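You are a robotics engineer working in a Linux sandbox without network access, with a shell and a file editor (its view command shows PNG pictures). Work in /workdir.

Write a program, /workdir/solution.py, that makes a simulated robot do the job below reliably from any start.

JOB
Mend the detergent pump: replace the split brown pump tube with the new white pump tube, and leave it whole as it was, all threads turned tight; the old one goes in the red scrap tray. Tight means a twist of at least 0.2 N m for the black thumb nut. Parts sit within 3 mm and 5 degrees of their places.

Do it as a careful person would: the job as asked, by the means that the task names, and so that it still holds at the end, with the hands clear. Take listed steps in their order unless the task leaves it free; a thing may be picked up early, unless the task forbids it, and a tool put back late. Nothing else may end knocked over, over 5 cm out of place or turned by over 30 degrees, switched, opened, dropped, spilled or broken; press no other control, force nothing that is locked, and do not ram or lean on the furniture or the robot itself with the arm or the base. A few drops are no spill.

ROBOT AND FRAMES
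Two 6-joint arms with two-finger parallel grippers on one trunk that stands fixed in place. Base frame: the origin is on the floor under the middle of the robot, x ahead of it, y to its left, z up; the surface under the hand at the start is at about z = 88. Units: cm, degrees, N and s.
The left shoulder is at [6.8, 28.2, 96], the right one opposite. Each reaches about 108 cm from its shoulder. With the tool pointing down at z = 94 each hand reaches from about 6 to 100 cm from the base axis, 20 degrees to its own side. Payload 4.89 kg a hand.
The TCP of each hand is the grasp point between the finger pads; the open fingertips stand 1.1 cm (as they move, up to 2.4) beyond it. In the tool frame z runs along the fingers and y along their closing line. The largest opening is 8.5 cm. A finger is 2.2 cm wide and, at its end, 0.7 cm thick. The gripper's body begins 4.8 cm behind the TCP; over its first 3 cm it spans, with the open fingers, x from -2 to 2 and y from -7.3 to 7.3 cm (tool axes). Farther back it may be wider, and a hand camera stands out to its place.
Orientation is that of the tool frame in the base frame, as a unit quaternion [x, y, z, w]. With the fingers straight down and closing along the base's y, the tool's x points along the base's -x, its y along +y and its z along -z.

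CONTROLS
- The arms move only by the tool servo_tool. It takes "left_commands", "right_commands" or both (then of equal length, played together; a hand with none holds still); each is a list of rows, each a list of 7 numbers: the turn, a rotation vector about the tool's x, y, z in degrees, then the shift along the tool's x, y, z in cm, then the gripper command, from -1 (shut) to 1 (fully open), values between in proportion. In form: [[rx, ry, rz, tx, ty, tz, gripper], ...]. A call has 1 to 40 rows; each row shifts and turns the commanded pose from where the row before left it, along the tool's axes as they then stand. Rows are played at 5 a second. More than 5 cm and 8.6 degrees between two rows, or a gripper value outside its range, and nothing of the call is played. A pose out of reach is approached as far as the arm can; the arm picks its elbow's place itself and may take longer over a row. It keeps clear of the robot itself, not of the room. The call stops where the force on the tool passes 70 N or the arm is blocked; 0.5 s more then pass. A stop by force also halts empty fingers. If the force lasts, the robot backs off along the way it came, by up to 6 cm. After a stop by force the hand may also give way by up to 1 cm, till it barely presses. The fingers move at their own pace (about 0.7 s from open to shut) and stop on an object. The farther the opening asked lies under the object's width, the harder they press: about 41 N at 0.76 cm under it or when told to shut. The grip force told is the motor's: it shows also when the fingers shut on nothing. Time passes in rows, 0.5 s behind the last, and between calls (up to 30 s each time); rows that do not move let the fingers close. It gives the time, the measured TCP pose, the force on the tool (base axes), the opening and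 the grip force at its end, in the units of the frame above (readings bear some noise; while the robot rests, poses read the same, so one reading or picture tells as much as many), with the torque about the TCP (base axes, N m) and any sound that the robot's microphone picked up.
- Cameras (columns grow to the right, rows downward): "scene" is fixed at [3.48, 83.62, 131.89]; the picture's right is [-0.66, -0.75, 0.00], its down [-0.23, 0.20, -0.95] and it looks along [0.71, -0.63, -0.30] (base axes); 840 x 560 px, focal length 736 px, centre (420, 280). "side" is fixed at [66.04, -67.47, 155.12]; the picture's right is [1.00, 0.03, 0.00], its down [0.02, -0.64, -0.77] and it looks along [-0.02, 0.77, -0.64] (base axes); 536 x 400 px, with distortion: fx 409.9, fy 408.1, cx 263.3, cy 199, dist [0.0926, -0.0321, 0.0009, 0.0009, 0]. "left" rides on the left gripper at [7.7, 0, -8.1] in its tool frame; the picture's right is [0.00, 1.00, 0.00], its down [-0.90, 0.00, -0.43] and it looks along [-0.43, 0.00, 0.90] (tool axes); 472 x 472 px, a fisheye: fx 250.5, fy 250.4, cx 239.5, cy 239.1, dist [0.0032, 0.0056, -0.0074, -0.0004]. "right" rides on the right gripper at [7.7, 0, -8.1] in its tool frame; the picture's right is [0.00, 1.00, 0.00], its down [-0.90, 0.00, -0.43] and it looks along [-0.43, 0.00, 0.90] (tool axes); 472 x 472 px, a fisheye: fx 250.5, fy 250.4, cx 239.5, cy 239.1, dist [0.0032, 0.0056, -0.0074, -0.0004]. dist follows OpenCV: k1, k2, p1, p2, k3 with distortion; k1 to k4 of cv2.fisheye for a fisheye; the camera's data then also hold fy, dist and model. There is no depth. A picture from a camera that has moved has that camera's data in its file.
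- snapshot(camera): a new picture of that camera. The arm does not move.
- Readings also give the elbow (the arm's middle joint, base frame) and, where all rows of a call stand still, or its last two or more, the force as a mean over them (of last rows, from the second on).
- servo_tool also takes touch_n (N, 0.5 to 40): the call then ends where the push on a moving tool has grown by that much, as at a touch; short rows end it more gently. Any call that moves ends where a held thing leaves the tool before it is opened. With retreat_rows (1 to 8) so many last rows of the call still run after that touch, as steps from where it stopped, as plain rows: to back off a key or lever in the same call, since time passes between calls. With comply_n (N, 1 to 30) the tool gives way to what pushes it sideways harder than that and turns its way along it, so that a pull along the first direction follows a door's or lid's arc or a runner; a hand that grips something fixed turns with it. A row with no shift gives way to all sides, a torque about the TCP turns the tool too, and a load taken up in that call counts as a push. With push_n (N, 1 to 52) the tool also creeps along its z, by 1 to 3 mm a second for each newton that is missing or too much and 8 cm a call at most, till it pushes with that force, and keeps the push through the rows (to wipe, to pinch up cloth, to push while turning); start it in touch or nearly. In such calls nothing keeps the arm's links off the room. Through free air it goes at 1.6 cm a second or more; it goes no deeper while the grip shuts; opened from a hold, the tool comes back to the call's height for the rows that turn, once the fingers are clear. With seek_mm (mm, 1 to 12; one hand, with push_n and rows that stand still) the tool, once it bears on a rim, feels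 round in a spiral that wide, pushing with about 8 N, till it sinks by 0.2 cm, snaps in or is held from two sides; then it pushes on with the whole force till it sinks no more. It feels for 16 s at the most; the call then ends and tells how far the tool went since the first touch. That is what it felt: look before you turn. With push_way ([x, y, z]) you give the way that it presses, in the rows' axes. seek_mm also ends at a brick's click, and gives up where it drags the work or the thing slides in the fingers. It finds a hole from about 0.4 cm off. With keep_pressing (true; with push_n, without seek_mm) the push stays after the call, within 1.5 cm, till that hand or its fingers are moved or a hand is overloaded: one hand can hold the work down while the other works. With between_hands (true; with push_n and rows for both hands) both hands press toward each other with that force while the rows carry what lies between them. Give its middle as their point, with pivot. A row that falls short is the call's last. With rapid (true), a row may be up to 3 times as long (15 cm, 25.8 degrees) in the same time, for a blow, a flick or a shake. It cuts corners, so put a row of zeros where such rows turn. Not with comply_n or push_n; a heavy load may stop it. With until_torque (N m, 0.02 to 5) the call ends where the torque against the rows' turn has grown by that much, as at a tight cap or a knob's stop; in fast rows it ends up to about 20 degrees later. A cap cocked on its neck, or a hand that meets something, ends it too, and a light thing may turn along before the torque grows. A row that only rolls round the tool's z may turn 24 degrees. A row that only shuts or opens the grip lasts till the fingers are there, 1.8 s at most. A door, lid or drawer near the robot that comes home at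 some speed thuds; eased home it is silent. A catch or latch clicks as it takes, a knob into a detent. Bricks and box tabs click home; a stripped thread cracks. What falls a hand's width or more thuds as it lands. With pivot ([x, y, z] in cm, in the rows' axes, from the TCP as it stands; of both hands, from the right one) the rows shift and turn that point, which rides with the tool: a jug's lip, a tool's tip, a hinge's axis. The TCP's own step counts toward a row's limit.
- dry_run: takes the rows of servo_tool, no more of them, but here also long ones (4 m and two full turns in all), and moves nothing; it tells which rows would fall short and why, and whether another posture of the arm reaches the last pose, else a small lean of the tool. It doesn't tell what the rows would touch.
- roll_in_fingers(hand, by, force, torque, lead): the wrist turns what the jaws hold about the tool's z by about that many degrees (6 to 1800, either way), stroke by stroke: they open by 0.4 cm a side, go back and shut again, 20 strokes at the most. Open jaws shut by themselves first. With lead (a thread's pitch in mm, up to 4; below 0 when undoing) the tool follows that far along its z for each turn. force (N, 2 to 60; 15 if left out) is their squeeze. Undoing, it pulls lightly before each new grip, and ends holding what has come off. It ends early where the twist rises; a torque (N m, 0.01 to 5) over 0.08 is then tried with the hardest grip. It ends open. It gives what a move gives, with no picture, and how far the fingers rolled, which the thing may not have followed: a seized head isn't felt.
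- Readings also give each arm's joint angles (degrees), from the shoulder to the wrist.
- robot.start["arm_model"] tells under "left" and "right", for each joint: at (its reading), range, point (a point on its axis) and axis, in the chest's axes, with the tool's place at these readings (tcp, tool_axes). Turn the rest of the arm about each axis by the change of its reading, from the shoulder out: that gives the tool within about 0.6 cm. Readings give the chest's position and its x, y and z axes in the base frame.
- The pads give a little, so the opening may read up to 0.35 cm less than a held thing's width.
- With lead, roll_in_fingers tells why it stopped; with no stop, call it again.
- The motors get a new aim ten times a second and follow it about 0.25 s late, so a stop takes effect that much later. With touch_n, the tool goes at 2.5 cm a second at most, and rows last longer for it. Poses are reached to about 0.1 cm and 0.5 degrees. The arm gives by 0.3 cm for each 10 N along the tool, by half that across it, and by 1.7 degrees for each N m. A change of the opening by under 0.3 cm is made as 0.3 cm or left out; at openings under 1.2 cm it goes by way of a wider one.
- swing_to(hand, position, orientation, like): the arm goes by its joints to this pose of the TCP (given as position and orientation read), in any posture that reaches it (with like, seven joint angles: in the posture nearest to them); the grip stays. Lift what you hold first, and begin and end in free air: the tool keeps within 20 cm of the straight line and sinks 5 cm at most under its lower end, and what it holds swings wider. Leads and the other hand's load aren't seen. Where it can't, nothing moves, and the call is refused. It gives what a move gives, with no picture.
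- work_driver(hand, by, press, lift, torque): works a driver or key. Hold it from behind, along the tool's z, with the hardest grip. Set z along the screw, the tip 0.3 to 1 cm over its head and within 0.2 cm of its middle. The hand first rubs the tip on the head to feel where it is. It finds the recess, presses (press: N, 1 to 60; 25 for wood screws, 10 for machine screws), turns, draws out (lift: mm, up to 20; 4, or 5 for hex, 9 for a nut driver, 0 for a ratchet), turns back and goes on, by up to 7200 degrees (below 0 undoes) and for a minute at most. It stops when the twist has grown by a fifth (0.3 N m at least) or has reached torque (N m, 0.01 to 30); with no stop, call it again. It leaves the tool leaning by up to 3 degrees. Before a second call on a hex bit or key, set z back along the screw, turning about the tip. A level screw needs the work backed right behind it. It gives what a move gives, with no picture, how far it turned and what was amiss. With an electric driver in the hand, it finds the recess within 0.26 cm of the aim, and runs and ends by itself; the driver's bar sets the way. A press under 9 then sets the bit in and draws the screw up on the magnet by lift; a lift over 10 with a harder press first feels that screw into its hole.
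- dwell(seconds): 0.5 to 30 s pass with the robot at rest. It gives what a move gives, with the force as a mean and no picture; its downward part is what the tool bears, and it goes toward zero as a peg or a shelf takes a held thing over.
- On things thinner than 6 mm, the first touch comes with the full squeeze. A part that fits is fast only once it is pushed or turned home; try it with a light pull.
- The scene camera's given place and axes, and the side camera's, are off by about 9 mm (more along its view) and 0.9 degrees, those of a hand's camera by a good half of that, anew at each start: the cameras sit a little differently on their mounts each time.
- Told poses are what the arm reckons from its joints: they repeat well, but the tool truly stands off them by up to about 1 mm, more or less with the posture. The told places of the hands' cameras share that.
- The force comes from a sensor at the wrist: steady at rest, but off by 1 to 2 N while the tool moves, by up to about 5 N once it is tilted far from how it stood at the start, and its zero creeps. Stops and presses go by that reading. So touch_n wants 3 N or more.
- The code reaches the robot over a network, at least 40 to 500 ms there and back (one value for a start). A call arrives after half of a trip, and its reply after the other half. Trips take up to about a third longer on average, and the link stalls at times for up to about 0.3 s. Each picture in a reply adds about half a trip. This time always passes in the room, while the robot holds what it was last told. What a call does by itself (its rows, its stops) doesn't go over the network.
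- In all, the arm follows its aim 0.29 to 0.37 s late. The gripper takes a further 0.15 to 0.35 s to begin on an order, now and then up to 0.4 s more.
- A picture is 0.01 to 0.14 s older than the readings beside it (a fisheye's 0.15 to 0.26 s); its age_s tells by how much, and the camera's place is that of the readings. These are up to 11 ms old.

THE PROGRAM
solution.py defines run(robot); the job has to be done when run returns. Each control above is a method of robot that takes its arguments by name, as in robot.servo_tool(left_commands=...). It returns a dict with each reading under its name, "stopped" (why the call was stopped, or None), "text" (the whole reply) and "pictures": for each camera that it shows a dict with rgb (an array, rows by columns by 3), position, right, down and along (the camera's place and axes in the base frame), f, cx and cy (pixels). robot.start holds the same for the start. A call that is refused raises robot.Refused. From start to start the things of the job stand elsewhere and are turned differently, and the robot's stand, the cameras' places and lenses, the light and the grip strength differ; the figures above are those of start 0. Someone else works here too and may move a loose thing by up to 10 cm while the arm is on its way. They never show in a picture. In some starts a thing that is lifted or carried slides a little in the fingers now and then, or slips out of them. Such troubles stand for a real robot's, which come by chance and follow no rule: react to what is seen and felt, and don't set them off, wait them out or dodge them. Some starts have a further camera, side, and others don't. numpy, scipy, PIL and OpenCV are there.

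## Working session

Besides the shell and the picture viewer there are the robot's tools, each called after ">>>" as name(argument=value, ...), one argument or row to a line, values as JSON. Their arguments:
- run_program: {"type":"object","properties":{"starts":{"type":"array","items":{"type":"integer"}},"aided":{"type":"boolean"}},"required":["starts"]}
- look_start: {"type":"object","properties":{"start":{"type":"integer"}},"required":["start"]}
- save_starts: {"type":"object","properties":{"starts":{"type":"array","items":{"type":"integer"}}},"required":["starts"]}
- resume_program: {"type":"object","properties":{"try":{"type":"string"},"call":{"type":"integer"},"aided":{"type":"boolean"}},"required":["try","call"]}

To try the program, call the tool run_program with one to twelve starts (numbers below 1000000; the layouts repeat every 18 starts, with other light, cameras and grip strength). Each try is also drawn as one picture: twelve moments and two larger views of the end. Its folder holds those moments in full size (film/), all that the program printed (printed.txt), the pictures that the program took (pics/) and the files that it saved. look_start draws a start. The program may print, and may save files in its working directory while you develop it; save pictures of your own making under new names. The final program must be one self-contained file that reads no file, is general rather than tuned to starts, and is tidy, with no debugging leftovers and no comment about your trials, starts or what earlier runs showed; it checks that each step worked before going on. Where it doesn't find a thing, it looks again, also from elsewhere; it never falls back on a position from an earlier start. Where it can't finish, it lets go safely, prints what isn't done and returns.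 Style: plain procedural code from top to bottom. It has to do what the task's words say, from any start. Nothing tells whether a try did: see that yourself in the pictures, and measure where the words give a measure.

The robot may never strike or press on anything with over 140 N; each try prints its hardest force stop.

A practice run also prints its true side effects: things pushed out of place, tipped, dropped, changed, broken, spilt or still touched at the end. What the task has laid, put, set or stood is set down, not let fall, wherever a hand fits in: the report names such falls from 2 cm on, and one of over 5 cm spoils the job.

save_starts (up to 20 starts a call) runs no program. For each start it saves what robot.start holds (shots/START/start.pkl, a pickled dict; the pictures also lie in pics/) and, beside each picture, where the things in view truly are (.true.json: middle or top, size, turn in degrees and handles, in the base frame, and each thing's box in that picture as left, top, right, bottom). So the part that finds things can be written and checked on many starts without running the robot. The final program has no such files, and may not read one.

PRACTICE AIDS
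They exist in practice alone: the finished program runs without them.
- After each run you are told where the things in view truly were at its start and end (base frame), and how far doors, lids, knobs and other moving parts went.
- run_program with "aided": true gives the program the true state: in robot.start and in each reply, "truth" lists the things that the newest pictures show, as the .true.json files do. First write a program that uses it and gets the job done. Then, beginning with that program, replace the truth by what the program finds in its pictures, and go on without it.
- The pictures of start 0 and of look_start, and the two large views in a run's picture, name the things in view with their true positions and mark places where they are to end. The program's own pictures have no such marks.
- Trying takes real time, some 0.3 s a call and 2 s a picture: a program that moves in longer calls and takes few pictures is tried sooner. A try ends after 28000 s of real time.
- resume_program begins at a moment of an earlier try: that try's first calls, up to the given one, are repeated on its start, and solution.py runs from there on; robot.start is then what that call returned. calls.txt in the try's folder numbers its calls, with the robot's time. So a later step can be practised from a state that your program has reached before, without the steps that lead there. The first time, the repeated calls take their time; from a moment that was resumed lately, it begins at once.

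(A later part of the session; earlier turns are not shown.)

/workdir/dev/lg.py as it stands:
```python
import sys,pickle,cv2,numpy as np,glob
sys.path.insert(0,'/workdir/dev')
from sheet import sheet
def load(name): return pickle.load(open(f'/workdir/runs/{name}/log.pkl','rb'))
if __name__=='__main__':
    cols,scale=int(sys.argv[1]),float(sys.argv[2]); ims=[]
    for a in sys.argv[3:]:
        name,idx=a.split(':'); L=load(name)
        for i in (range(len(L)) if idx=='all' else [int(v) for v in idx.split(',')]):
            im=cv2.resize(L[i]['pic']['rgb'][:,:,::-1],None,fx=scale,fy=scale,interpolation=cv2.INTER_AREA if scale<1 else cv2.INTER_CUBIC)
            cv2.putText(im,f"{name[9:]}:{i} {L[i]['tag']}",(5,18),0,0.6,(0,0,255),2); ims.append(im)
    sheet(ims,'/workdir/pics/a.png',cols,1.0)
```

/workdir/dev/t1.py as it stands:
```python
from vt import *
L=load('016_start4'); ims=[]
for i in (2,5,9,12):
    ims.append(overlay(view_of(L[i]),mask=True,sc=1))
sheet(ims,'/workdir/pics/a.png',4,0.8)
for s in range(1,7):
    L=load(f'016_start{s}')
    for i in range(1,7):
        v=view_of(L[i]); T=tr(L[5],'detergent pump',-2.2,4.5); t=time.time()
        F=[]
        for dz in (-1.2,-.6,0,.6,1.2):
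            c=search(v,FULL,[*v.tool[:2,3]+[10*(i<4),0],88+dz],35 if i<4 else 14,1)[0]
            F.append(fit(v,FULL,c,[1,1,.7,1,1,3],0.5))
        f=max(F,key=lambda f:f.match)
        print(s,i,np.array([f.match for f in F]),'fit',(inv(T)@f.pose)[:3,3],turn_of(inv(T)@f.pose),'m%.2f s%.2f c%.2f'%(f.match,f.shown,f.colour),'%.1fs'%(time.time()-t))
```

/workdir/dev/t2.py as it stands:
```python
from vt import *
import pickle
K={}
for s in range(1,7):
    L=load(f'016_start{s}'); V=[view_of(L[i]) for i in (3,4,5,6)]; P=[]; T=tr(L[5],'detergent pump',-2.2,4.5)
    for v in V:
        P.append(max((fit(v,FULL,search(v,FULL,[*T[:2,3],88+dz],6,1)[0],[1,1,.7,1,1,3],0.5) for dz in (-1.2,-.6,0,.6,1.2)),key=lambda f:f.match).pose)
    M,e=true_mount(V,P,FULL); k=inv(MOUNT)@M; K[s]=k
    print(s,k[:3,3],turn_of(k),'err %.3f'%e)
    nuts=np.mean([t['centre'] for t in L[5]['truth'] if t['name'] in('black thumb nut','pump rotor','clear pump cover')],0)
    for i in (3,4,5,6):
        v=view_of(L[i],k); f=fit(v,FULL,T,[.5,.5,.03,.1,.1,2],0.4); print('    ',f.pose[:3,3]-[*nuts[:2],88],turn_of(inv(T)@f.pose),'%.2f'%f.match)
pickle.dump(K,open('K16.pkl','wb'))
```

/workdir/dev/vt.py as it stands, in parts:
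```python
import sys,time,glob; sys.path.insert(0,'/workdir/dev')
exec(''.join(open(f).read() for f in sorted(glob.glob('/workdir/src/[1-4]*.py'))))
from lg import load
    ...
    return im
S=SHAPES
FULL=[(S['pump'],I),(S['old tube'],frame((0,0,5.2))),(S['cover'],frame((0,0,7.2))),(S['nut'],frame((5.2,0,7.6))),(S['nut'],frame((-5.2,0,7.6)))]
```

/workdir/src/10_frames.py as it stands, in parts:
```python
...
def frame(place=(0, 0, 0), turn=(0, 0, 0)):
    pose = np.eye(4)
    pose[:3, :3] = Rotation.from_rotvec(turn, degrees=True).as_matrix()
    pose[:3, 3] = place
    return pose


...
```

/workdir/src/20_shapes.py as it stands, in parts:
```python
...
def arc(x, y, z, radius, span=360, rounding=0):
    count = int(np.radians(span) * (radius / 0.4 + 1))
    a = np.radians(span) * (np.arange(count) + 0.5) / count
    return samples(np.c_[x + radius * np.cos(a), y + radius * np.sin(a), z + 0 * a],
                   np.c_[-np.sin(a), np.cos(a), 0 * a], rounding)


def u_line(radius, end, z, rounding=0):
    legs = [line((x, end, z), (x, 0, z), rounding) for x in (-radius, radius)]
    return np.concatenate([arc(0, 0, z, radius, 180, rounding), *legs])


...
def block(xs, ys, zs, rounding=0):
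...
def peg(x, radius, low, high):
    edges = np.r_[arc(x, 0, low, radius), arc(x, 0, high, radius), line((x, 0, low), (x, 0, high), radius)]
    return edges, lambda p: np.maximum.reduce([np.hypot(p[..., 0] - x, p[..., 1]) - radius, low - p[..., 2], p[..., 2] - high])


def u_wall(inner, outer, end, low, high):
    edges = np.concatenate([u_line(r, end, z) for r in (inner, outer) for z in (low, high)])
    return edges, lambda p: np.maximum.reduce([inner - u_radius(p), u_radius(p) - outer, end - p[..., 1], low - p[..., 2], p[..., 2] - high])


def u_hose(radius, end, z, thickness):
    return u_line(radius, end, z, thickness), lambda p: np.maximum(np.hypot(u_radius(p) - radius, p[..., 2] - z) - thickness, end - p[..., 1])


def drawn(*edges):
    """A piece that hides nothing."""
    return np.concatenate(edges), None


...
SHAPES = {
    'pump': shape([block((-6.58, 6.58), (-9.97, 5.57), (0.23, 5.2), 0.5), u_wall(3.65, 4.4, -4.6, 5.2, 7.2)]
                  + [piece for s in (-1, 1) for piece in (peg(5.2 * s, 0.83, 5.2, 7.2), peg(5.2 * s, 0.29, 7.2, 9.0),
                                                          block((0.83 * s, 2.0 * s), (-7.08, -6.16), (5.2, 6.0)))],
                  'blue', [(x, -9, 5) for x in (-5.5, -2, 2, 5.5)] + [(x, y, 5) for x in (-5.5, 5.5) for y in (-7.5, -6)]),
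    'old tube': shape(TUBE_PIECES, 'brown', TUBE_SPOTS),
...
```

View /workdir/pics/a.png

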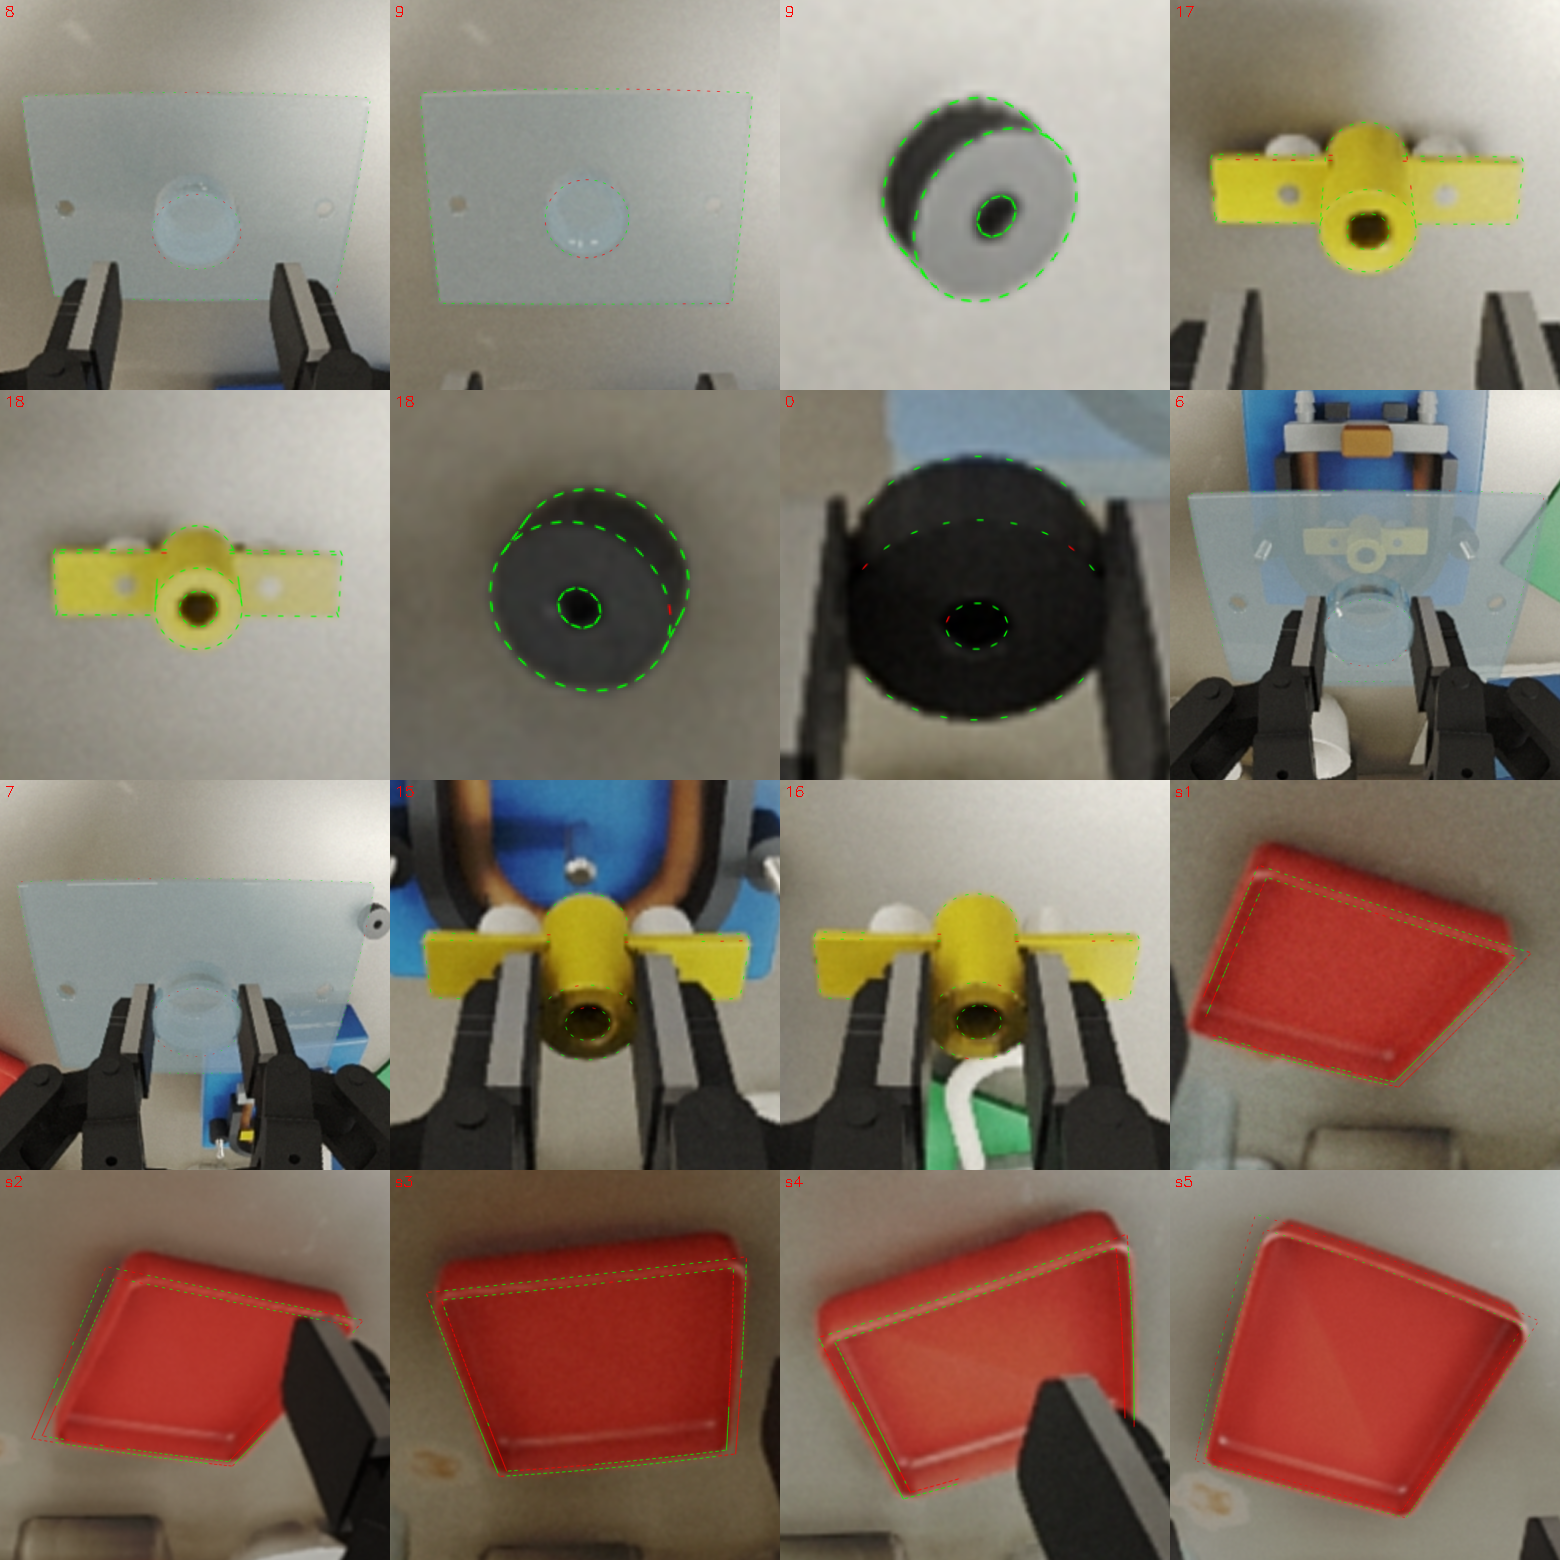

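```bash
cd /workdir; python - <<'EOF'
p='src/20_shapes.py'; s=open(p).read()
a=s.index("def drawn(")
s=s[:a]+'''def circles(z, radius, *xs):
    """Rings that show but hide nothing."""
    return np.concatenate([arc(x, 0, z, radius) for x in xs]), None


def thing(pieces, colour, spots, **facts):
    return SimpleNamespace(edges=np.concatenate([edges for edges, _ in pieces]), solids=[s for _, s in pieces if s],
                           colour=colour, spots=np.array(spots, float), **facts)


def tube(colour):
    return thing([u_hose(3.0, -4.72, 0.56, 0.54), block((-3.98, 3.98), (-6.13, -4.72), (0, 1.23)),
                  block((-1.09, 1.09), (-6.08, -4.92), (1.0, 3.44), 0.15)],
                 colour, [*u_line(3.0, -4.5, 0.6)[::4, :3], (-0.5, -5.5, 3.3), (0.5, -5.5, 3.3)],
                 least_match=0.68, least_colour=0.5, repeat=360, middle=(0, -2, 0), room=7,
                 seat=frame((0, 0, 5.2)), entry=2.0, grip=(0, -5.5, 3.85), width=1.2)


def nut(x):
    return thing([peg(0, 1.34, 0.43, 1.5), circles(1.5, 0.3, 0)], 'black', arc(0, 0, 1.5, 0.85)[::2, :3],
                 least_match=0.7, least_colour=0, repeat=0, middle=(0, 0, 0), room=3.5,
                 seat=frame((x, 0, 7.6)), entry=1.4, grip=(0, 0, 2.65), width=2.6)


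COLOURS = {  # ranges of hue, saturation and value
    'blue': [((95, 70, 50), (122, 255, 255))],
    'red': [((0, 110, 60), (10, 255, 255)), ((170, 110, 60), (180, 255, 255))],
    'brown': [((5, 70, 35), (26, 255, 255))],
    'yellow': [((20, 70, 70), (40, 255, 255))],
    'black': [((0, 0, 0), (180, 255, 115))],
    'white': [((0, 0, 90), (180, 60, 255))],
    'clear': [((0, 0, 60), (180, 110, 255))],
}
# spots: points that have the thing's colour. least_match, least_colour: what a picture must bear out.
# repeat: the turn after which it looks the same (0: round). middle, room: the disc it needs on the counter.
# seat: its place in the pump. entry: how far above that it comes free. grip, width: where the fingers take it.
THINGS = {
    'pump': thing([block((-6.58, 6.58), (-9.97, 5.57), (0.23, 5.2), 0.5), u_wall(3.65, 4.4, -4.6, 5.2, 7.2)]
                  + [piece for s in (-1, 1) for piece in (peg(5.2 * s, 0.83, 5.2, 7.2), peg(5.2 * s, 0.29, 7.2, 9.0),
                                                          block((0.83 * s, 2.0 * s), (-7.08, -6.16), (5.2, 6.0)))],
                  'blue', [(x, -9, 5) for x in (-5.5, -2, 2, 5.5)] + [(x, y, 5) for x in (-5.5, 5.5) for y in (-7.5, -6)],
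                  least_match=0.52, least_colour=0.2, repeat=360, middle=(0, -2.2, 0), room=14),
    'tray': thing([block((-7.5, 7.5), (-8.5, 8.5), (0, 2.8), 0.3)], 'red', arc(0, 0, 1.5, 5.5)[::8, :3],
                  least_match=0.45, least_colour=0.7, repeat=180, middle=(0, 0, 0), room=11.5),
    'old tube': tube('brown'),
    'new tube': tube('white'),
    'rotor': thing([peg(0, 0.94, 0, 3.2), circles(3.2, 0.41, 0), block((-3.3, 3.3), (-0.76, 0.76), (1.35, 1.6))],
                   'yellow', [(x, 0, 1.6) for x in (-2.8, -2.3, 2.3, 2.8)] + [(0, y, 3.2) for y in (-0.7, 0.7)],
                   least_match=0.6, least_colour=0.3, repeat=180, middle=(0, 0, 0), room=4,
                   seat=frame((0, 0, 5.2)), entry=2.5, grip=(0, 0, 3.7), width=1.9),
    'cover': thing([block((-6.4, 6.4), (-4.6, 4.6), (0, 0.4)), circles(0.4, 0.33, -5.2, 5.2), circles(2.2, 1.58, 0)],
                   'clear', arc(0, 0, 0.4, 3.5)[::4, :3],
                   least_match=0.5, least_colour=0, repeat=180, middle=(0, 0, 0), room=8.3,
                   seat=frame((0, 0, 7.2)), entry=1.8, grip=(0, 0, 2.95), width=3.2),
    'first nut': nut(5.2),
    'second nut': nut(-5.2),
}


'''
open(p,'w').write(s)
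p='dev/vt.py'; s=open(p).read()
s=s.replace("S=SHAPES","S=dict(THINGS,nut=THINGS['first nut'])").replace("[1-4]*.py","[1-9]*.py")
open(p,'w').write(s)
EOF
cd dev; python t5.py; sed -i 's/print(s,i,np.array(\[f.match for f in F\]),/print(s,i,/; s/for i in range(1,7):$/for i in range(1,7):/' t1.py; python t2.py
```

```text
8 cover [0.76 0.19 0.04 0.14] [49.91  7.92 87.96] [-0.   -0.04 90.65] m0.76 s0.92 c1.00
9 cover [0.75 0.15 0.16 0.32] [49.82  7.91 87.96] [ 0.05  0.02 90.6 ] m0.75 s1.00 c1.00
9 nut [0.97 0.16 0.22 0.12] [51.96 21.97 87.99] [-0.    0.01  0.  ] m0.97 s1.00 c0.00
17 rotor [0.85 0.31 0.26 0.14] [47.89 36.96 87.98] [-0.02 -0.03 89.96] m0.85 s1.00 c1.00
18 rotor [0.87 0.31 0.23 0.21] [47.86 36.95 87.99] [-0.01  0.   90.25] m0.87 s1.00 c1.00
18 nut [0.98 0.91 0.49 0.32] [51.97 28.01 87.99] [0.01 0.01 0.  ] m0.98 s1.00 c1.00
  nominal [ 70.37  10.65 102.75]
0 nut [0.84 0.84 0.27] [ 70.58  10.66 102.32] [ -0.58   0.85 -89.73] m0.84 s0.66 c1.00
  nominal [ 70.26  15.83 100.19]
6 cover [0.68 0.69 0.68] [70.25 15.78 99.98] [  0.22  -1.45 -88.56] m0.69 s0.79 c1.00
  nominal [50.09  8.   99.87]
7 cover [0.63 0.68 0.59] [50.12  8.06 99.68] [  2.    -0.36 -88.96] m0.68 s0.78 c1.00
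  nominal [70.34 15.93 98.19]
15 rotor [0.8  0.8  0.17] [70.31 15.94 98.1 ] [ -0.48   0.79 -88.54] m0.80 s0.61 c0.75
  nominal [47.94 36.99 98.6 ]
16 rotor [0.81 0.82 0.38] [47.97 36.98 98.5 ] [  0.19  -0.72 -90.22] m0.82 s0.61 c1.00
s1 tray [0.85 0.67] [ 75.98 -27.14  88.15] [-0.49  0.55 63.86] m0.85 s0.89 c1.00
     [([75.7, -26.8, 89.4], -116.0)]
s2 tray [0.8 0.8] [ 73.15 -14.42  88.3 ] [ 0.78  0.68 74.07] m0.80 s0.84 c1.00
     [([75.6, -13.9, 89.4], -106.0)]
s3 tray [0.85 0.85] [ 74.12 -19.18  87.1 ] [-2.4  -1.15 96.99] m0.85 s1.00 c1.00
     [([73.9, -18.3, 89.4], -82.0)]
s4 tray [0.74 0.86] [75.83 -5.74 86.94] [ -1.45  -1.47 114.56] m0.86 s0.82 c1.00
     [([74.4, -7.4, 89.4], -66.0)]
s5 tray [0.91 0.9 ] [ 60.21 -23.63  87.29] [ 0.26  1.   68.13] m0.91 s1.00 c1.00
     [([60.0, -22.5, 89.4], -112.0)]
s6 tray [0.51 0.71] [ 70.02 -38.    87.46] [  0.9   -1.77 122.26] m0.71 s0.87 c1.00
     [([69.1, -38.3, 89.4], -58.0)]
1 [ 0.63  0.19 -0.38] [ 0.25  0.09 -0.42] err 0.045
     [ 0.06 -0.05  0.02] [ 0.04 -0.04 -0.06] 0.74
     [ 0.02 -0.02 -0.01] [ 0.06 -0.02 -0.16] 0.85
     [-0.03 -0.02 -0.04] [-0.17  0.07  0.06] 0.80
     [ 0.   -0.05  0.03] [-0.07 -0.   -0.03] 0.83
2 [-0.03 -0.03 -1.33] [-0.02  0.01 -0.42] err 0.061
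     [ 0.09  0.01 -0.  ] [0.   0.15 0.06] 0.76
     [ 0.01  0.03 -0.01] [-0.08  0.03  0.09] 0.83
     [-0.06  0.01  0.  ] [-0.19 -0.02  0.3 ] 0.83
     [-0.    0.    0.02] [0.06 0.05 0.35] 0.86
3 [-0.31  0.31 -0.51] [ 0.7   0.06 -0.  ] err 0.052
     [-0.03  0.05  0.05] [-0.16 -0.18 -0.28] 0.81
     [ 0.    0.06 -0.03] [-0.02 -0.03 -0.17] 0.86
     [ 0.02  0.09 -0.02] [-0.22 -0.   -0.1 ] 0.79
     [ 0.02  0.04 -0.  ] [-0.03 -0.04 -0.29] 0.86
4 [-0.01  0.31  0.32] [0.19 0.05 0.95] err 0.072
     [ 0.01 -0.06 -0.02] [-0.09  0.05 -0.46] 0.77
     [-0.1  -0.08 -0.04] [-0.35 -0.27 -0.58] 0.80
     [-0.1  -0.08  0.02] [-0.34 -0.08 -0.47] 0.78
     [-0.06 -0.09  0.03] [-0.13  0.04 -0.64] 0.81
5 [0.26 0.2  0.37] [-0.18  0.65 -0.34] err 0.027
     [ 0.01  0.05 -0.01] [ 0.07 -0.04  0.5 ] 0.77
     [0.01 0.05 0.  ] [-0.05 -0.03  0.66] 0.86
     [-0.01  0.06 -0.  ] [-0.05  0.05  0.87] 0.80
     [-0.    0.08  0.02] [-0.06  0.02  0.98] 0.81
6 [-0.28 -0.14  0.94] [ 0.51  0.35 -0.31] err 0.036
     [ 0.12  0.02 -0.01] [-0.01 -0.06 -0.05] 0.73
     [0.08 0.04 0.02] [-0.11 -0.14 -0.04] 0.85
     [0.07 0.06 0.01] [-0.14  0.01 -0.11] 0.77
     [ 0.09  0.04 -0.  ] [-0.08  0.   -0.22] 0.78
```

```bash
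cd /workdir; ls; ls src dev; wc -l src/*; cat src/10_frames.py src/20_shapes.py
```

```text
dev
pics
runs
shots
solution.py
src
start0
dev:
K16.pkl
base.py
base2.py
bundle.npy
bundle.pkl
bundle.py
dbg.py
e1.py
e10.py
e11.py
e12.py
e13.py
e2.py
e3.py
e4.py
e5.py
e6.py
e7.py
e8.py
e9.py
lg.py
logsheet.py
pr.sh
reach.py
sheet.py
t1.py
t2.py
t3.py
t4.py
t5.py
tools_ov.py
vis0.py
vt.py

src:
10_frames.py
20_shapes.py
30_seeing.py
40_motion.py
   75 src/10_frames.py
  117 src/20_shapes.py
  201 src/30_seeing.py
   66 src/40_motion.py
  459 total
"""Mend the detergent pump: take it apart, change the tube, put it together again.

Lengths are in cm and angles in degrees; a pose is a 4 x 4 matrix. Every part has its frame at the
middle of its underside (the pump and the tubes: on the shaft's axis), with y toward the tube's bow.
"""
from types import SimpleNamespace

import cv2
import numpy as np
from numpy.linalg import inv, norm
from scipy.optimize import least_squares
from scipy.spatial.transform import Rotation

COUNTER = 88.0
SIDES = {'left': 1, 'right': -1}


class Trouble(Exception):
    """A step that can't be done."""


# ---------------------------------------------------------------- poses

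def frame(place=(0, 0, 0), turn=(0, 0, 0)):
    pose = np.eye(4)
    pose[:3, :3] = Rotation.from_rotvec(turn, degrees=True).as_matrix()
    pose[:3, 3] = place
    return pose


def level(place, yaw):
    return frame(place, (0, 0, yaw))


def raised(pose, by):
    return frame((0, 0, by)) @ pose


def at_height(pose, z):
    return raised(pose, z - pose[2, 3])


def carry(pose, points):
    return points @ pose[:3, :3].T + pose[:3, 3]


def turn_of(pose):
    return Rotation.from_matrix(pose[:3, :3]).as_rotvec(degrees=True)


def yaw_of(pose):
    return np.degrees(np.arctan2(pose[1, 0] - pose[0, 1], pose[0, 0] + pose[1, 1]))


def tilt_of(pose):
    return np.degrees(np.arccos(np.clip(pose[2, 2], -1, 1)))


def wrapped(angle):
    return (angle + 180) % 360 - 180


def apart(a, b):
    """Level distance between two poses."""
    return norm(a[:2, 3] - b[:2, 3])


DOWN = frame(turn=(0, 180, 0))


def tool_at(place, yaw, pitch=0):
    """The tool pointing down; at yaw 0 its camera is on the robot's side of the fingers."""
    return level(place, yaw) @ DOWN @ frame(turn=(0, pitch, 0))


# ---------------------------------------------------------------- shapes of the things
# A piece is a pair: samples of its edges (point, direction, radius of the rounding, whose sign
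# picks the side) and a function that is below zero inside it.

def samples(points, directions, rounding):
    edges = np.c_[points, directions, np.full(len(points), float(rounding))]
    return np.r_[edges, edges * [1, 1, 1, 1, 1, 1, -1]] if rounding else edges


def line(a, b, rounding=0):
    run = np.subtract(b, a, dtype=float)
    count = int(norm(run) / 0.4) + 1
    shares = (np.arange(count)[:, None] + 0.5) / count
    return samples(a + shares * run, np.tile(run / norm(run), (count, 1)), rounding)


def arc(x, y, z, radius, span=360, rounding=0):
    count = int(np.radians(span) * (radius / 0.4 + 1))
    a = np.radians(span) * (np.arange(count) + 0.5) / count
    return samples(np.c_[x + radius * np.cos(a), y + radius * np.sin(a), z + 0 * a],
                   np.c_[-np.sin(a), np.cos(a), 0 * a], rounding)


def u_line(radius, end, z, rounding=0):
    legs = [line((x, end, z), (x, 0, z), rounding) for x in (-radius, radius)]
    return np.concatenate([arc(0, 0, z, radius, 180, rounding), *legs])


def u_radius(p):
    return np.hypot(p[..., 0], np.maximum(p[..., 1], 0))


def block(xs, ys, zs, rounding=0):
    ends = np.sort([xs, ys, zs], axis=1) + [rounding, -rounding]
    corners = np.array(list(np.ndindex(2, 2, 2)))
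    edges = [line(ends[range(3), a], ends[range(3), b], rounding)
             for a in corners for b in corners if (b - a).sum() == 1 == abs(b - a).sum()]

    def depth(p):
        out = abs(p - ends.mean(1)) - np.ptp(ends, axis=1) / 2
        return norm(np.maximum(out, 0), axis=-1) + np.minimum(out.max(-1), 0) - rounding
    return np.concatenate(edges), depth


def peg(x, radius, low, high):
    edges = np.r_[arc(x, 0, low, radius), arc(x, 0, high, radius), line((x, 0, low), (x, 0, high), radius)]
    return edges, lambda p: np.maximum.reduce([np.hypot(p[..., 0] - x, p[..., 1]) - radius, low - p[..., 2], p[..., 2] - high])


def u_wall(inner, outer, end, low, high):
    edges = np.concatenate([u_line(r, end, z) for r in (inner, outer) for z in (low, high)])
    return edges, lambda p: np.maximum.reduce([inner - u_radius(p), u_radius(p) - outer, end - p[..., 1], low - p[..., 2], p[..., 2] - high])


def u_hose(radius, end, z, thickness):
    return u_line(radius, end, z, thickness), lambda p: np.maximum(np.hypot(u_radius(p) - radius, p[..., 2] - z) - thickness, end - p[..., 1])


def circles(z, radius, *xs):
    """Rings that show but hide nothing."""
    return np.concatenate([arc(x, 0, z, radius) for x in xs]), None


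def thing(pieces, colour, spots, **facts):
    return SimpleNamespace(edges=np.concatenate([edges for edges, _ in pieces]), solids=[s for _, s in pieces if s],
                           colour=colour, spots=np.array(spots, float), **facts)


def tube(colour):
    return thing([u_hose(3.0, -4.72, 0.56, 0.54), block((-3.98, 3.98), (-6.13, -4.72), (0, 1.23)),
                  block((-1.09, 1.09), (-6.08, -4.92), (1.0, 3.44), 0.15)],
                 colour, [*u_line(3.0, -4.5, 0.6)[::4, :3], (-0.5, -5.5, 3.3), (0.5, -5.5, 3.3)],
                 least_match=0.68, least_colour=0.5, repeat=360, middle=(0, -2, 0), room=7,
                 seat=frame((0, 0, 5.2)), entry=2.0, grip=(0, -5.5, 3.85), width=1.2)


def nut(x):
    return thing([peg(0, 1.34, 0.43, 1.5), circles(1.5, 0.3, 0)], 'black', arc(0, 0, 1.5, 0.85)[::2, :3],
                 least_match=0.7, least_colour=0, repeat=0, middle=(0, 0, 0), room=3.5,
                 seat=frame((x, 0, 7.6)), entry=1.4, grip=(0, 0, 2.65), width=2.6)


COLOURS = {  # ranges of hue, saturation and value
    'blue': [((95, 70, 50), (122, 255, 255))],
    'red': [((0, 110, 60), (10, 255, 255)), ((170, 110, 60), (180, 255, 255))],
    'brown': [((5, 70, 35), (26, 255, 255))],
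    'yellow': [((20, 70, 70), (40, 255, 255))],
    'black': [((0, 0, 0), (180, 255, 115))],
    'white': [((0, 0, 90), (180, 60, 255))],
    'clear': [((0, 0, 60), (180, 110, 255))],
}
# spots: points that have the thing's colour. least_match, least_colour: what a picture must bear out.
# repeat: the turn after which it looks the same (0: round). middle, room: the disc it needs on the counter.
# seat: its place in the pump. entry: how far above that it comes free. grip, width: where the fingers take it.
THINGS = {
    'pump': thing([block((-6.58, 6.58), (-9.97, 5.57), (0.23, 5.2), 0.5), u_wall(3.65, 4.4, -4.6, 5.2, 7.2)]
                  + [piece for s in (-1, 1) for piece in (peg(5.2 * s, 0.83, 5.2, 7.2), peg(5.2 * s, 0.29, 7.2, 9.0),
                                                          block((0.83 * s, 2.0 * s), (-7.08, -6.16), (5.2, 6.0)))],
                  'blue', [(x, -9, 5) for x in (-5.5, -2, 2, 5.5)] + [(x, y, 5) for x in (-5.5, 5.5) for y in (-7.5, -6)],
                  least_match=0.52, least_colour=0.2, repeat=360, middle=(0, -2.2, 0), room=14),
    'tray': thing([block((-7.5, 7.5), (-8.5, 8.5), (0, 2.8), 0.3)], 'red', arc(0, 0, 1.5, 5.5)[::8, :3],
                  least_match=0.45, least_colour=0.7, repeat=180, middle=(0, 0, 0), room=11.5),
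    'old tube': tube('brown'),
    'new tube': tube('white'),
    'rotor': thing([peg(0, 0.94, 0, 3.2), circles(3.2, 0.41, 0), block((-3.3, 3.3), (-0.76, 0.76), (1.35, 1.6))],
                   'yellow', [(x, 0, 1.6) for x in (-2.8, -2.3, 2.3, 2.8)] + [(0, y, 3.2) for y in (-0.7, 0.7)],
                   least_match=0.6, least_colour=0.3, repeat=180, middle=(0, 0, 0), room=4,
                   seat=frame((0, 0, 5.2)), entry=2.5, grip=(0, 0, 3.7), width=1.9),
    'cover': thing([block((-6.4, 6.4), (-4.6, 4.6), (0, 0.4)), circles(0.4, 0.33, -5.2, 5.2), circles(2.2, 1.58, 0)],
                   'clear', arc(0, 0, 0.4, 3.5)[::4, :3],
                   least_match=0.5, least_colour=0, repeat=180, middle=(0, 0, 0), room=8.3,
                   seat=frame((0, 0, 7.2)), entry=1.8, grip=(0, 0, 2.95), width=3.2),
    'first nut': nut(5.2),
    'second nut': nut(-5.2),
}
```

```bash
cd /workdir; cat src/30_seeing.py src/40_motion.py
```

```text
# ---------------------------------------------------------------- finding shapes in a hand camera's picture
# A scene is a list of (shape, pose) pairs.

MOUNT = frame((7.7, 0, -8.1)) @ frame(turn=(0, -25.5, 0)) @ frame(turn=(0, 0, 90))


def camera_of(view):
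    return view.tool @ view.mount


def pixels(view, points):
    p = carry(inv(camera_of(view)), points)
    off = np.hypot(p[..., 0], p[..., 1]) + 1e-9
    angle, lens = np.arctan2(off, p[..., 2]), view.lens
    scale = angle * np.polyval([*lens['dist'][::-1], 1], angle ** 2) / off
    return np.stack([lens['cx'] + lens['f'] * scale * p[..., 0], lens['cy'] + lens['fy'] * scale * p[..., 1]], -1)


def sample(image, at):
    return cv2.remap(image, at.astype(np.float32), None, cv2.INTER_LINEAR)


def make_view(picture, tool, mount, opening):
    view = SimpleNamespace(rgb=picture['rgb'].astype(np.float32), hsv=cv2.cvtColor(picture['rgb'], cv2.COLOR_RGB2HSV),
                           lens=picture, tool=tool, mount=mount, opening=opening)
    view.field = np.zeros(view.rgb.shape[:2], np.uint8)
    view.field[6:-6, 6:-6] = 1
    view.field[np.hypot(*(np.indices(view.field.shape) - view.field.shape[0] / 2)) > 255] = 0
    view.clear = view.field.copy()
    half, tip = opening / 2, 2.5 - 1.3 * (opening / 8.5) ** 3
    for y in np.arange(-7.5, 7.5, 0.1):
        out = abs(y + 0.05) - half
        end = -4.4 if out < -2.6 else tip - 4.6 if out < -0.15 else tip if out < 1.1 else tip - 2.0 - 0.75 * out
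        corners = [(x, y + dy, z) for x in (-1.4, 1.4) for dy in (0, 0.1) for z in (-9, -5, end)]
        cv2.fillConvexPoly(view.clear, cv2.convexHull(pixels(view, carry(tool, np.array(corners))).astype(np.int32)), 0)
    return view


def colour_mask(view, colour):
    return np.float32(sum(cv2.inRange(view.hsv, low, high) > 0 for low, high in COLOURS[colour]))


def edge_directions(image):
    """Per pixel, the doubled angle of the edge's normal as a vector; short where the edge is faint."""
    gx, gy = (cv2.Sobel(image, -1, *order, scale=1 / 8) for order in ((1, 0), (0, 1)))
    tensor = np.dstack([(gx * gx - gy * gy).mean(2), (2 * gx * gy).mean(2)])
    return tensor / (norm(tensor, axis=2, keepdims=True) + 5)


def outline(edges, pose, eye):
    """Where the edges of a shape at this pose are seen from the eye."""
    points, along, rounding = carry(pose, edges[:, :3]), edges[:, 3:6] @ pose[:3, :3].T, edges[:, 6:]
    across = np.cross(along, points - eye)
    distance = norm(across, axis=1, keepdims=True) + 1e-9
    across, sine = across / distance, np.clip(rounding / distance, -0.9, 0.9)
    return points + rounding * (across * np.sqrt(1 - sine ** 2) - sine * np.cross(across, along)), along


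def hidden(points, eye, scene):
    way = (eye - points) / norm(eye - points, axis=1, keepdims=True)
    rays = points[:, None] + way[:, None] * np.r_[0, 0.08, 0.16, np.arange(0.3, 9, 0.2)][:, None]
    covered = np.zeros(len(points), bool)
    for thing, pose in scene:
        local = carry(inv(pose), rays)
        for depth in thing.solids:
            covered |= (depth(local) < -0.015).any(1)
    return covered


def in_picture(view, points):
    """Which points are in the picture and not behind the gripper."""
    at = pixels(view, points)[None]
    local = carry(inv(view.tool), points)
    between_fingers = (abs(local[:, 1]) < view.opening / 2 - 0.15) & (local[:, 2] > -2)
    return np.where(between_fingers, sample(view.field, at)[0], sample(view.clear, at)[0]) > 0


def edges_of(scene):
    return np.concatenate([np.c_[carry(pose, t.edges[:, :3]), t.edges[:, 3:6] @ pose[:3, :3].T, t.edges[:, 6]] for t, pose in scene])


def placed(scene, pose):
    return [(thing, pose @ offset) for thing, offset in scene]


def seen_edges(view, edges, pose):
    """Pixels of the edges and their normals in the picture."""
    points, along = outline(edges, pose, camera_of(view)[:3, 3])
    at = pixels(view, points)
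    normal = (pixels(view, points + 0.01 * along) - at)[:, ::-1] * [1, -1]
    return at, normal / (norm(normal, axis=1, keepdims=True) + 1e-9)


def nearest_edge(view, at, normal, reach):
    """How far along each normal the likeliest edge of the picture lies; nan where there is none."""
    steps = np.arange(-reach - 1.5, reach + 1.6, 0.5)
    across = at[:, None] + normal[:, None] * steps[:, None]
    profile = sum(sample(view.rgb, across + shift * normal[:, None, ::-1] * [1, -1]) for shift in (-1.2, 0, 1.2)) / 3
    slope = np.sqrt(((profile[:, 2:] - profile[:, :-2]) ** 2).mean(2))
    slope = (slope[:, 2:] + 2 * slope[:, 1:-1] + slope[:, :-2]) / 4
    before, here, after, steps = slope[:, :-2], slope[:, 1:-1], slope[:, 2:], steps[3:-3]
    peak = steps + 0.25 * (before - after) / np.minimum(before - 2 * here + after, -1e-6)
    merit = (here >= before) * (here > after) * (here > 2.5) * np.sqrt(here) * np.exp(-1.4 * (steps / reach) ** 2)
    best = np.arange(len(at)), merit.argmax(1)
    return np.where(merit[best] > 0, peak[best], np.nan)


def fit(view, scene, pose, spread, reach=0.4, others=()):
    """Move the scene from this pose till its edges lie on the picture's.

    spread tells how far it may shift along and turn about its own axes, reach how far off an edge may be
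    at first. Gives the pose and, as match, the share of the visible edges that the picture bears out.
    """
    eye, all_edges, spread = camera_of(view)[:3, 3], edges_of(scene), np.array(spread, float)
    reach *= view.lens['f'] / norm(pose[:3, 3] - eye)
    change, found = np.zeros(6), pose
    for turn, span in enumerate(np.geomspace(max(reach, 2), 2, 8).tolist() + [2, 2]):
        if turn % 4 == 0:
            points, along = outline(all_edges, found, eye)
            facing = norm(np.cross(along, points - eye), axis=1) > 0.25 * norm(points - eye, axis=1)
            exposed = facing & ~hidden(points, eye, placed(scene, found))
            visible = exposed & in_picture(view, points) & ~hidden(points, eye, others)
            edges = all_edges[visible]
            if len(edges) < 10:
                return SimpleNamespace(pose=pose, match=0.0, shown=0.0, colour=0.0)
        at, normal = seen_edges(view, edges, found)
        off = nearest_edge(view, at, normal, span)
        nudged = [pose @ frame(*(change + 1e-3 * d).reshape(2, 3)) for d in np.eye(6)]
        slopes = np.array([((pixels(view, outline(edges, p, eye)[0]) - at) * normal).sum(1) / 1e-3 for p in nudged]).T
        weight, off, step = np.isfinite(off) / (0.3 * span) ** 2, np.nan_to_num(off), np.zeros(6)
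        for _ in range(3):
            weighted = slopes.T * weight / (1 + ((off - slopes @ step) / (span / 3)) ** 2)
            step = np.linalg.solve(weighted @ slopes + np.diag(spread ** -2), weighted @ off - change / spread ** 2)
        change = change + step
        found = pose @ frame(*change.reshape(2, 3))
    at, normal = seen_edges(view, edges, found)
    doubled = np.c_[normal[:, 0] ** 2 - normal[:, 1] ** 2, 2 * normal.prod(1)]
    aligned = (sample(edge_directions(view.rgb), at[None])[0] * doubled).sum(1) > 0.35
    match = np.mean(aligned & (abs(nearest_edge(view, at, normal, 2)) < 1.2))
    main, offset = scene[0]
    spots = carry(found @ offset, main.spots)
    colours = sample(colour_mask(view, main.colour), pixels(view, spots)[None])[0][in_picture(view, spots)]
    return SimpleNamespace(pose=found, match=match, shown=visible.sum() / exposed.sum(), colour=colours.sum() / max(len(colours), 1))


def search(view, scene, centre, radius, count=4):
    """The likeliest upright poses of the scene at the centre's height, within radius of it.

    The picture is laid flat at each height at which the scene has edges, and its plan is slid over them.
    """
    main, offset = scene[0]
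    eye = np.array([0, 0, 40.0])
    points, along = outline(edges_of(scene), np.eye(4), eye)
    keep = np.flatnonzero((abs(along[:, 2]) < 0.5) & ~hidden(points, eye, scene))
    keep = keep[::len(keep) // 130 + 1]
    points, along, spots = points[keep], along[keep], carry(offset, main.spots)
    size = norm(np.r_[points, spots][:, :2], axis=1).max()
    cell = max(0.18, size / 40)
    inner, margin = 2 * int(radius / cell) + 1, int(size / cell) + 2
    axis = (np.arange(inner + 2 * margin) - margin - inner // 2) * cell
    x, y = np.meshgrid(centre[0] + axis, centre[1] + axis)
    smooth, mask = cv2.GaussianBlur(view.rgb, (0, 0), 0.8), colour_mask(view, main.colour)
    heights, spot_heights = np.round(points[:, 2] * 2) / 2, np.round(spots[:, 2])
    response, coloured = {}, {}
    for height in {*heights, *spot_heights}:
        at = pixels(view, np.dstack([x, y, 0 * x + centre[2] + height]))
        clear = cv2.erode(sample(view.clear, at), np.ones((3, 3)))
        coloured[height] = sample(mask, at) * clear * np.float32(0.5 / len(spots))
        directions = cv2.GaussianBlur(edge_directions(sample(smooth, at)) * clear[..., None], (0, 0), 1) / len(points)
        response[height] = [directions @ np.float32([np.cos(a), np.sin(a)]) for a in np.arange(12) * np.pi / 6]
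    best, best_yaw = np.full((inner, inner), -1, np.float32), np.zeros((inner, inner))
    for yaw in np.arange(0, main.repeat or 1, np.degrees(2 * cell / size)):
        bins = np.round((np.degrees(np.arctan2(along[:, 1], along[:, 0])) + yaw + 90) / 15).astype(int) % 12
        layers = [response[h][b] for h, b in zip(heights, bins)] + [coloured[h] for h in spot_heights]
        shifts = np.round(carry(level((0, 0, 0), yaw), np.r_[points, spots])[:, :2] / cell).astype(int) + margin
        score = np.zeros_like(best)
        for layer, (i, j) in zip(layers, shifts):
            score += layer[j:j + inner, i:i + inner]
        best_yaw[score > best] = yaw
        best = np.maximum(best, score)
    poses = []
    for _ in range(count):
        j, i = np.unravel_index(best.argmax(), best.shape)
        poses.append(level((x[0, i + margin], y[j + margin, 0], centre[2]), best_yaw[j, i]))
        cv2.circle(best, (int(i), int(j)), int(1 / cell), -1, -1)
    return poses


def true_mount(views, poses, scene):
    """The camera's place on the hand that makes these sightings of one standing scene agree, and by how much they don't."""
    points = edges_of(scene)[::5, :3]
    seen = [carry(inv(camera_of(view)) @ pose, points) for view, pose in zip(views, poses)]

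    def misfit(x):
        mount, true = MOUNT @ frame(x[:3], x[3:6]), carry(level((x[6], x[7], COUNTER), x[8]), points)
        gaps = np.concatenate([carry(view.tool @ mount, p) - true for view, p in zip(views, seen)])
        return np.r_[gaps.ravel() / np.sqrt(len(points)), 0.02 * x[:6]]
    best = least_squares(misfit, np.r_[np.zeros(6), poses[0][:2, 3], yaw_of(poses[0])])
    return MOUNT @ frame(best.x[:3], best.x[3:6]), norm(best.fun[:-6]) / np.sqrt(len(views))


# ---------------------------------------------------------------- moving the arms

def told_pose(reading, hand):
    turn = Rotation.from_quat(reading[hand + '_orientation']).as_rotvec(degrees=True)
    return frame(reading[hand + '_position'], turn)


def tool_now(job, hand):
    return told_pose(job.reading, hand)


def bearing(hand, place):
    """The yaw of a downward tool at this place when its wrist joint is in mid range."""
    x, y = place[0] - 6, place[1] - 42 * SIDES[hand]
    return np.degrees(np.arctan2(y, x) + SIDES[hand] * np.arcsin(min(1, 13.3 / np.hypot(x, y))))


def wrist_angle(hand, tool):
    return wrapped(yaw_of(tool @ DOWN) - bearing(hand, tool[:3, 3]))


def rows_between(hand, start, end, grip, step=4.0, turn=8.0):
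    """Rows for a straight move, turning the way round that keeps the wrist joint within its range."""
    places = np.array([start[:3, 3], end[:3, 3]])
    yaws = np.array([bearing(hand, p[:3, 3]) + wrist_angle(hand, p) for p in (start, end)])
    leans = np.array([turn_of(inv(tool_at((0, 0, 0), y)) @ p) for y, p in zip(yaws, (start, end))])
    count = int(max(norm(places[1] - places[0]) / step, (abs(yaws[1] - yaws[0]) + norm(leans[1] - leans[0])) / turn)) + 1
    rows, before = [], start
    for share in np.arange(1, count + 1) / count:
        mix = np.array([1 - share, share])
        pose = tool_at(mix @ places, mix @ yaws) @ frame(turn=mix @ leans)
        change = inv(before) @ pose
        rows.append([*turn_of(change).tolist(), *change[:3, 3].tolist(), grip])
        before = pose
    return rows


def play(job, hand, rows, **options):
    """Play rows and keep track of the commanded pose. Tells whether all of them were played."""
    for first in range(0, len(rows), 40):
        job.reading = job.robot.servo_tool(**{hand + '_commands': rows[first:first + 40]}, **options)
        if job.reading['stopped'] or 'push_n' in options or 'out of reach' in job.reading['text']:
            job.aim[hand] = tool_now(job, hand)
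            return False
    for row in rows:
        job.aim[hand] = job.aim[hand] @ frame(row[3:6], row[:3])
    return True


def try_move(job, hand, pose, step=4.0, **options):
    return play(job, hand, rows_between(hand, job.aim[hand], pose, job.grip[hand], step), **options)


def move(job, hand, pose, step=4.0):
    if not try_move(job, hand, pose, step):
        raise Trouble(f"the {hand} hand can't get to {pose[:3, 3].round(1)}")
    miss = inv(job.aim[hand]) @ tool_now(job, hand)
    job.aim[hand] = job.aim[hand] @ frame(0.25 * miss[:3, 3], 0.25 * turn_of(miss))


def set_opening(job, hand, width):
    job.grip[hand] = float(np.clip(width / 4.25 - 1, -1, 1))
    play(job, hand, [[0, 0, 0, 0, 0, 0, job.grip[hand]]])
    return job.reading[hand + '_opening']
```

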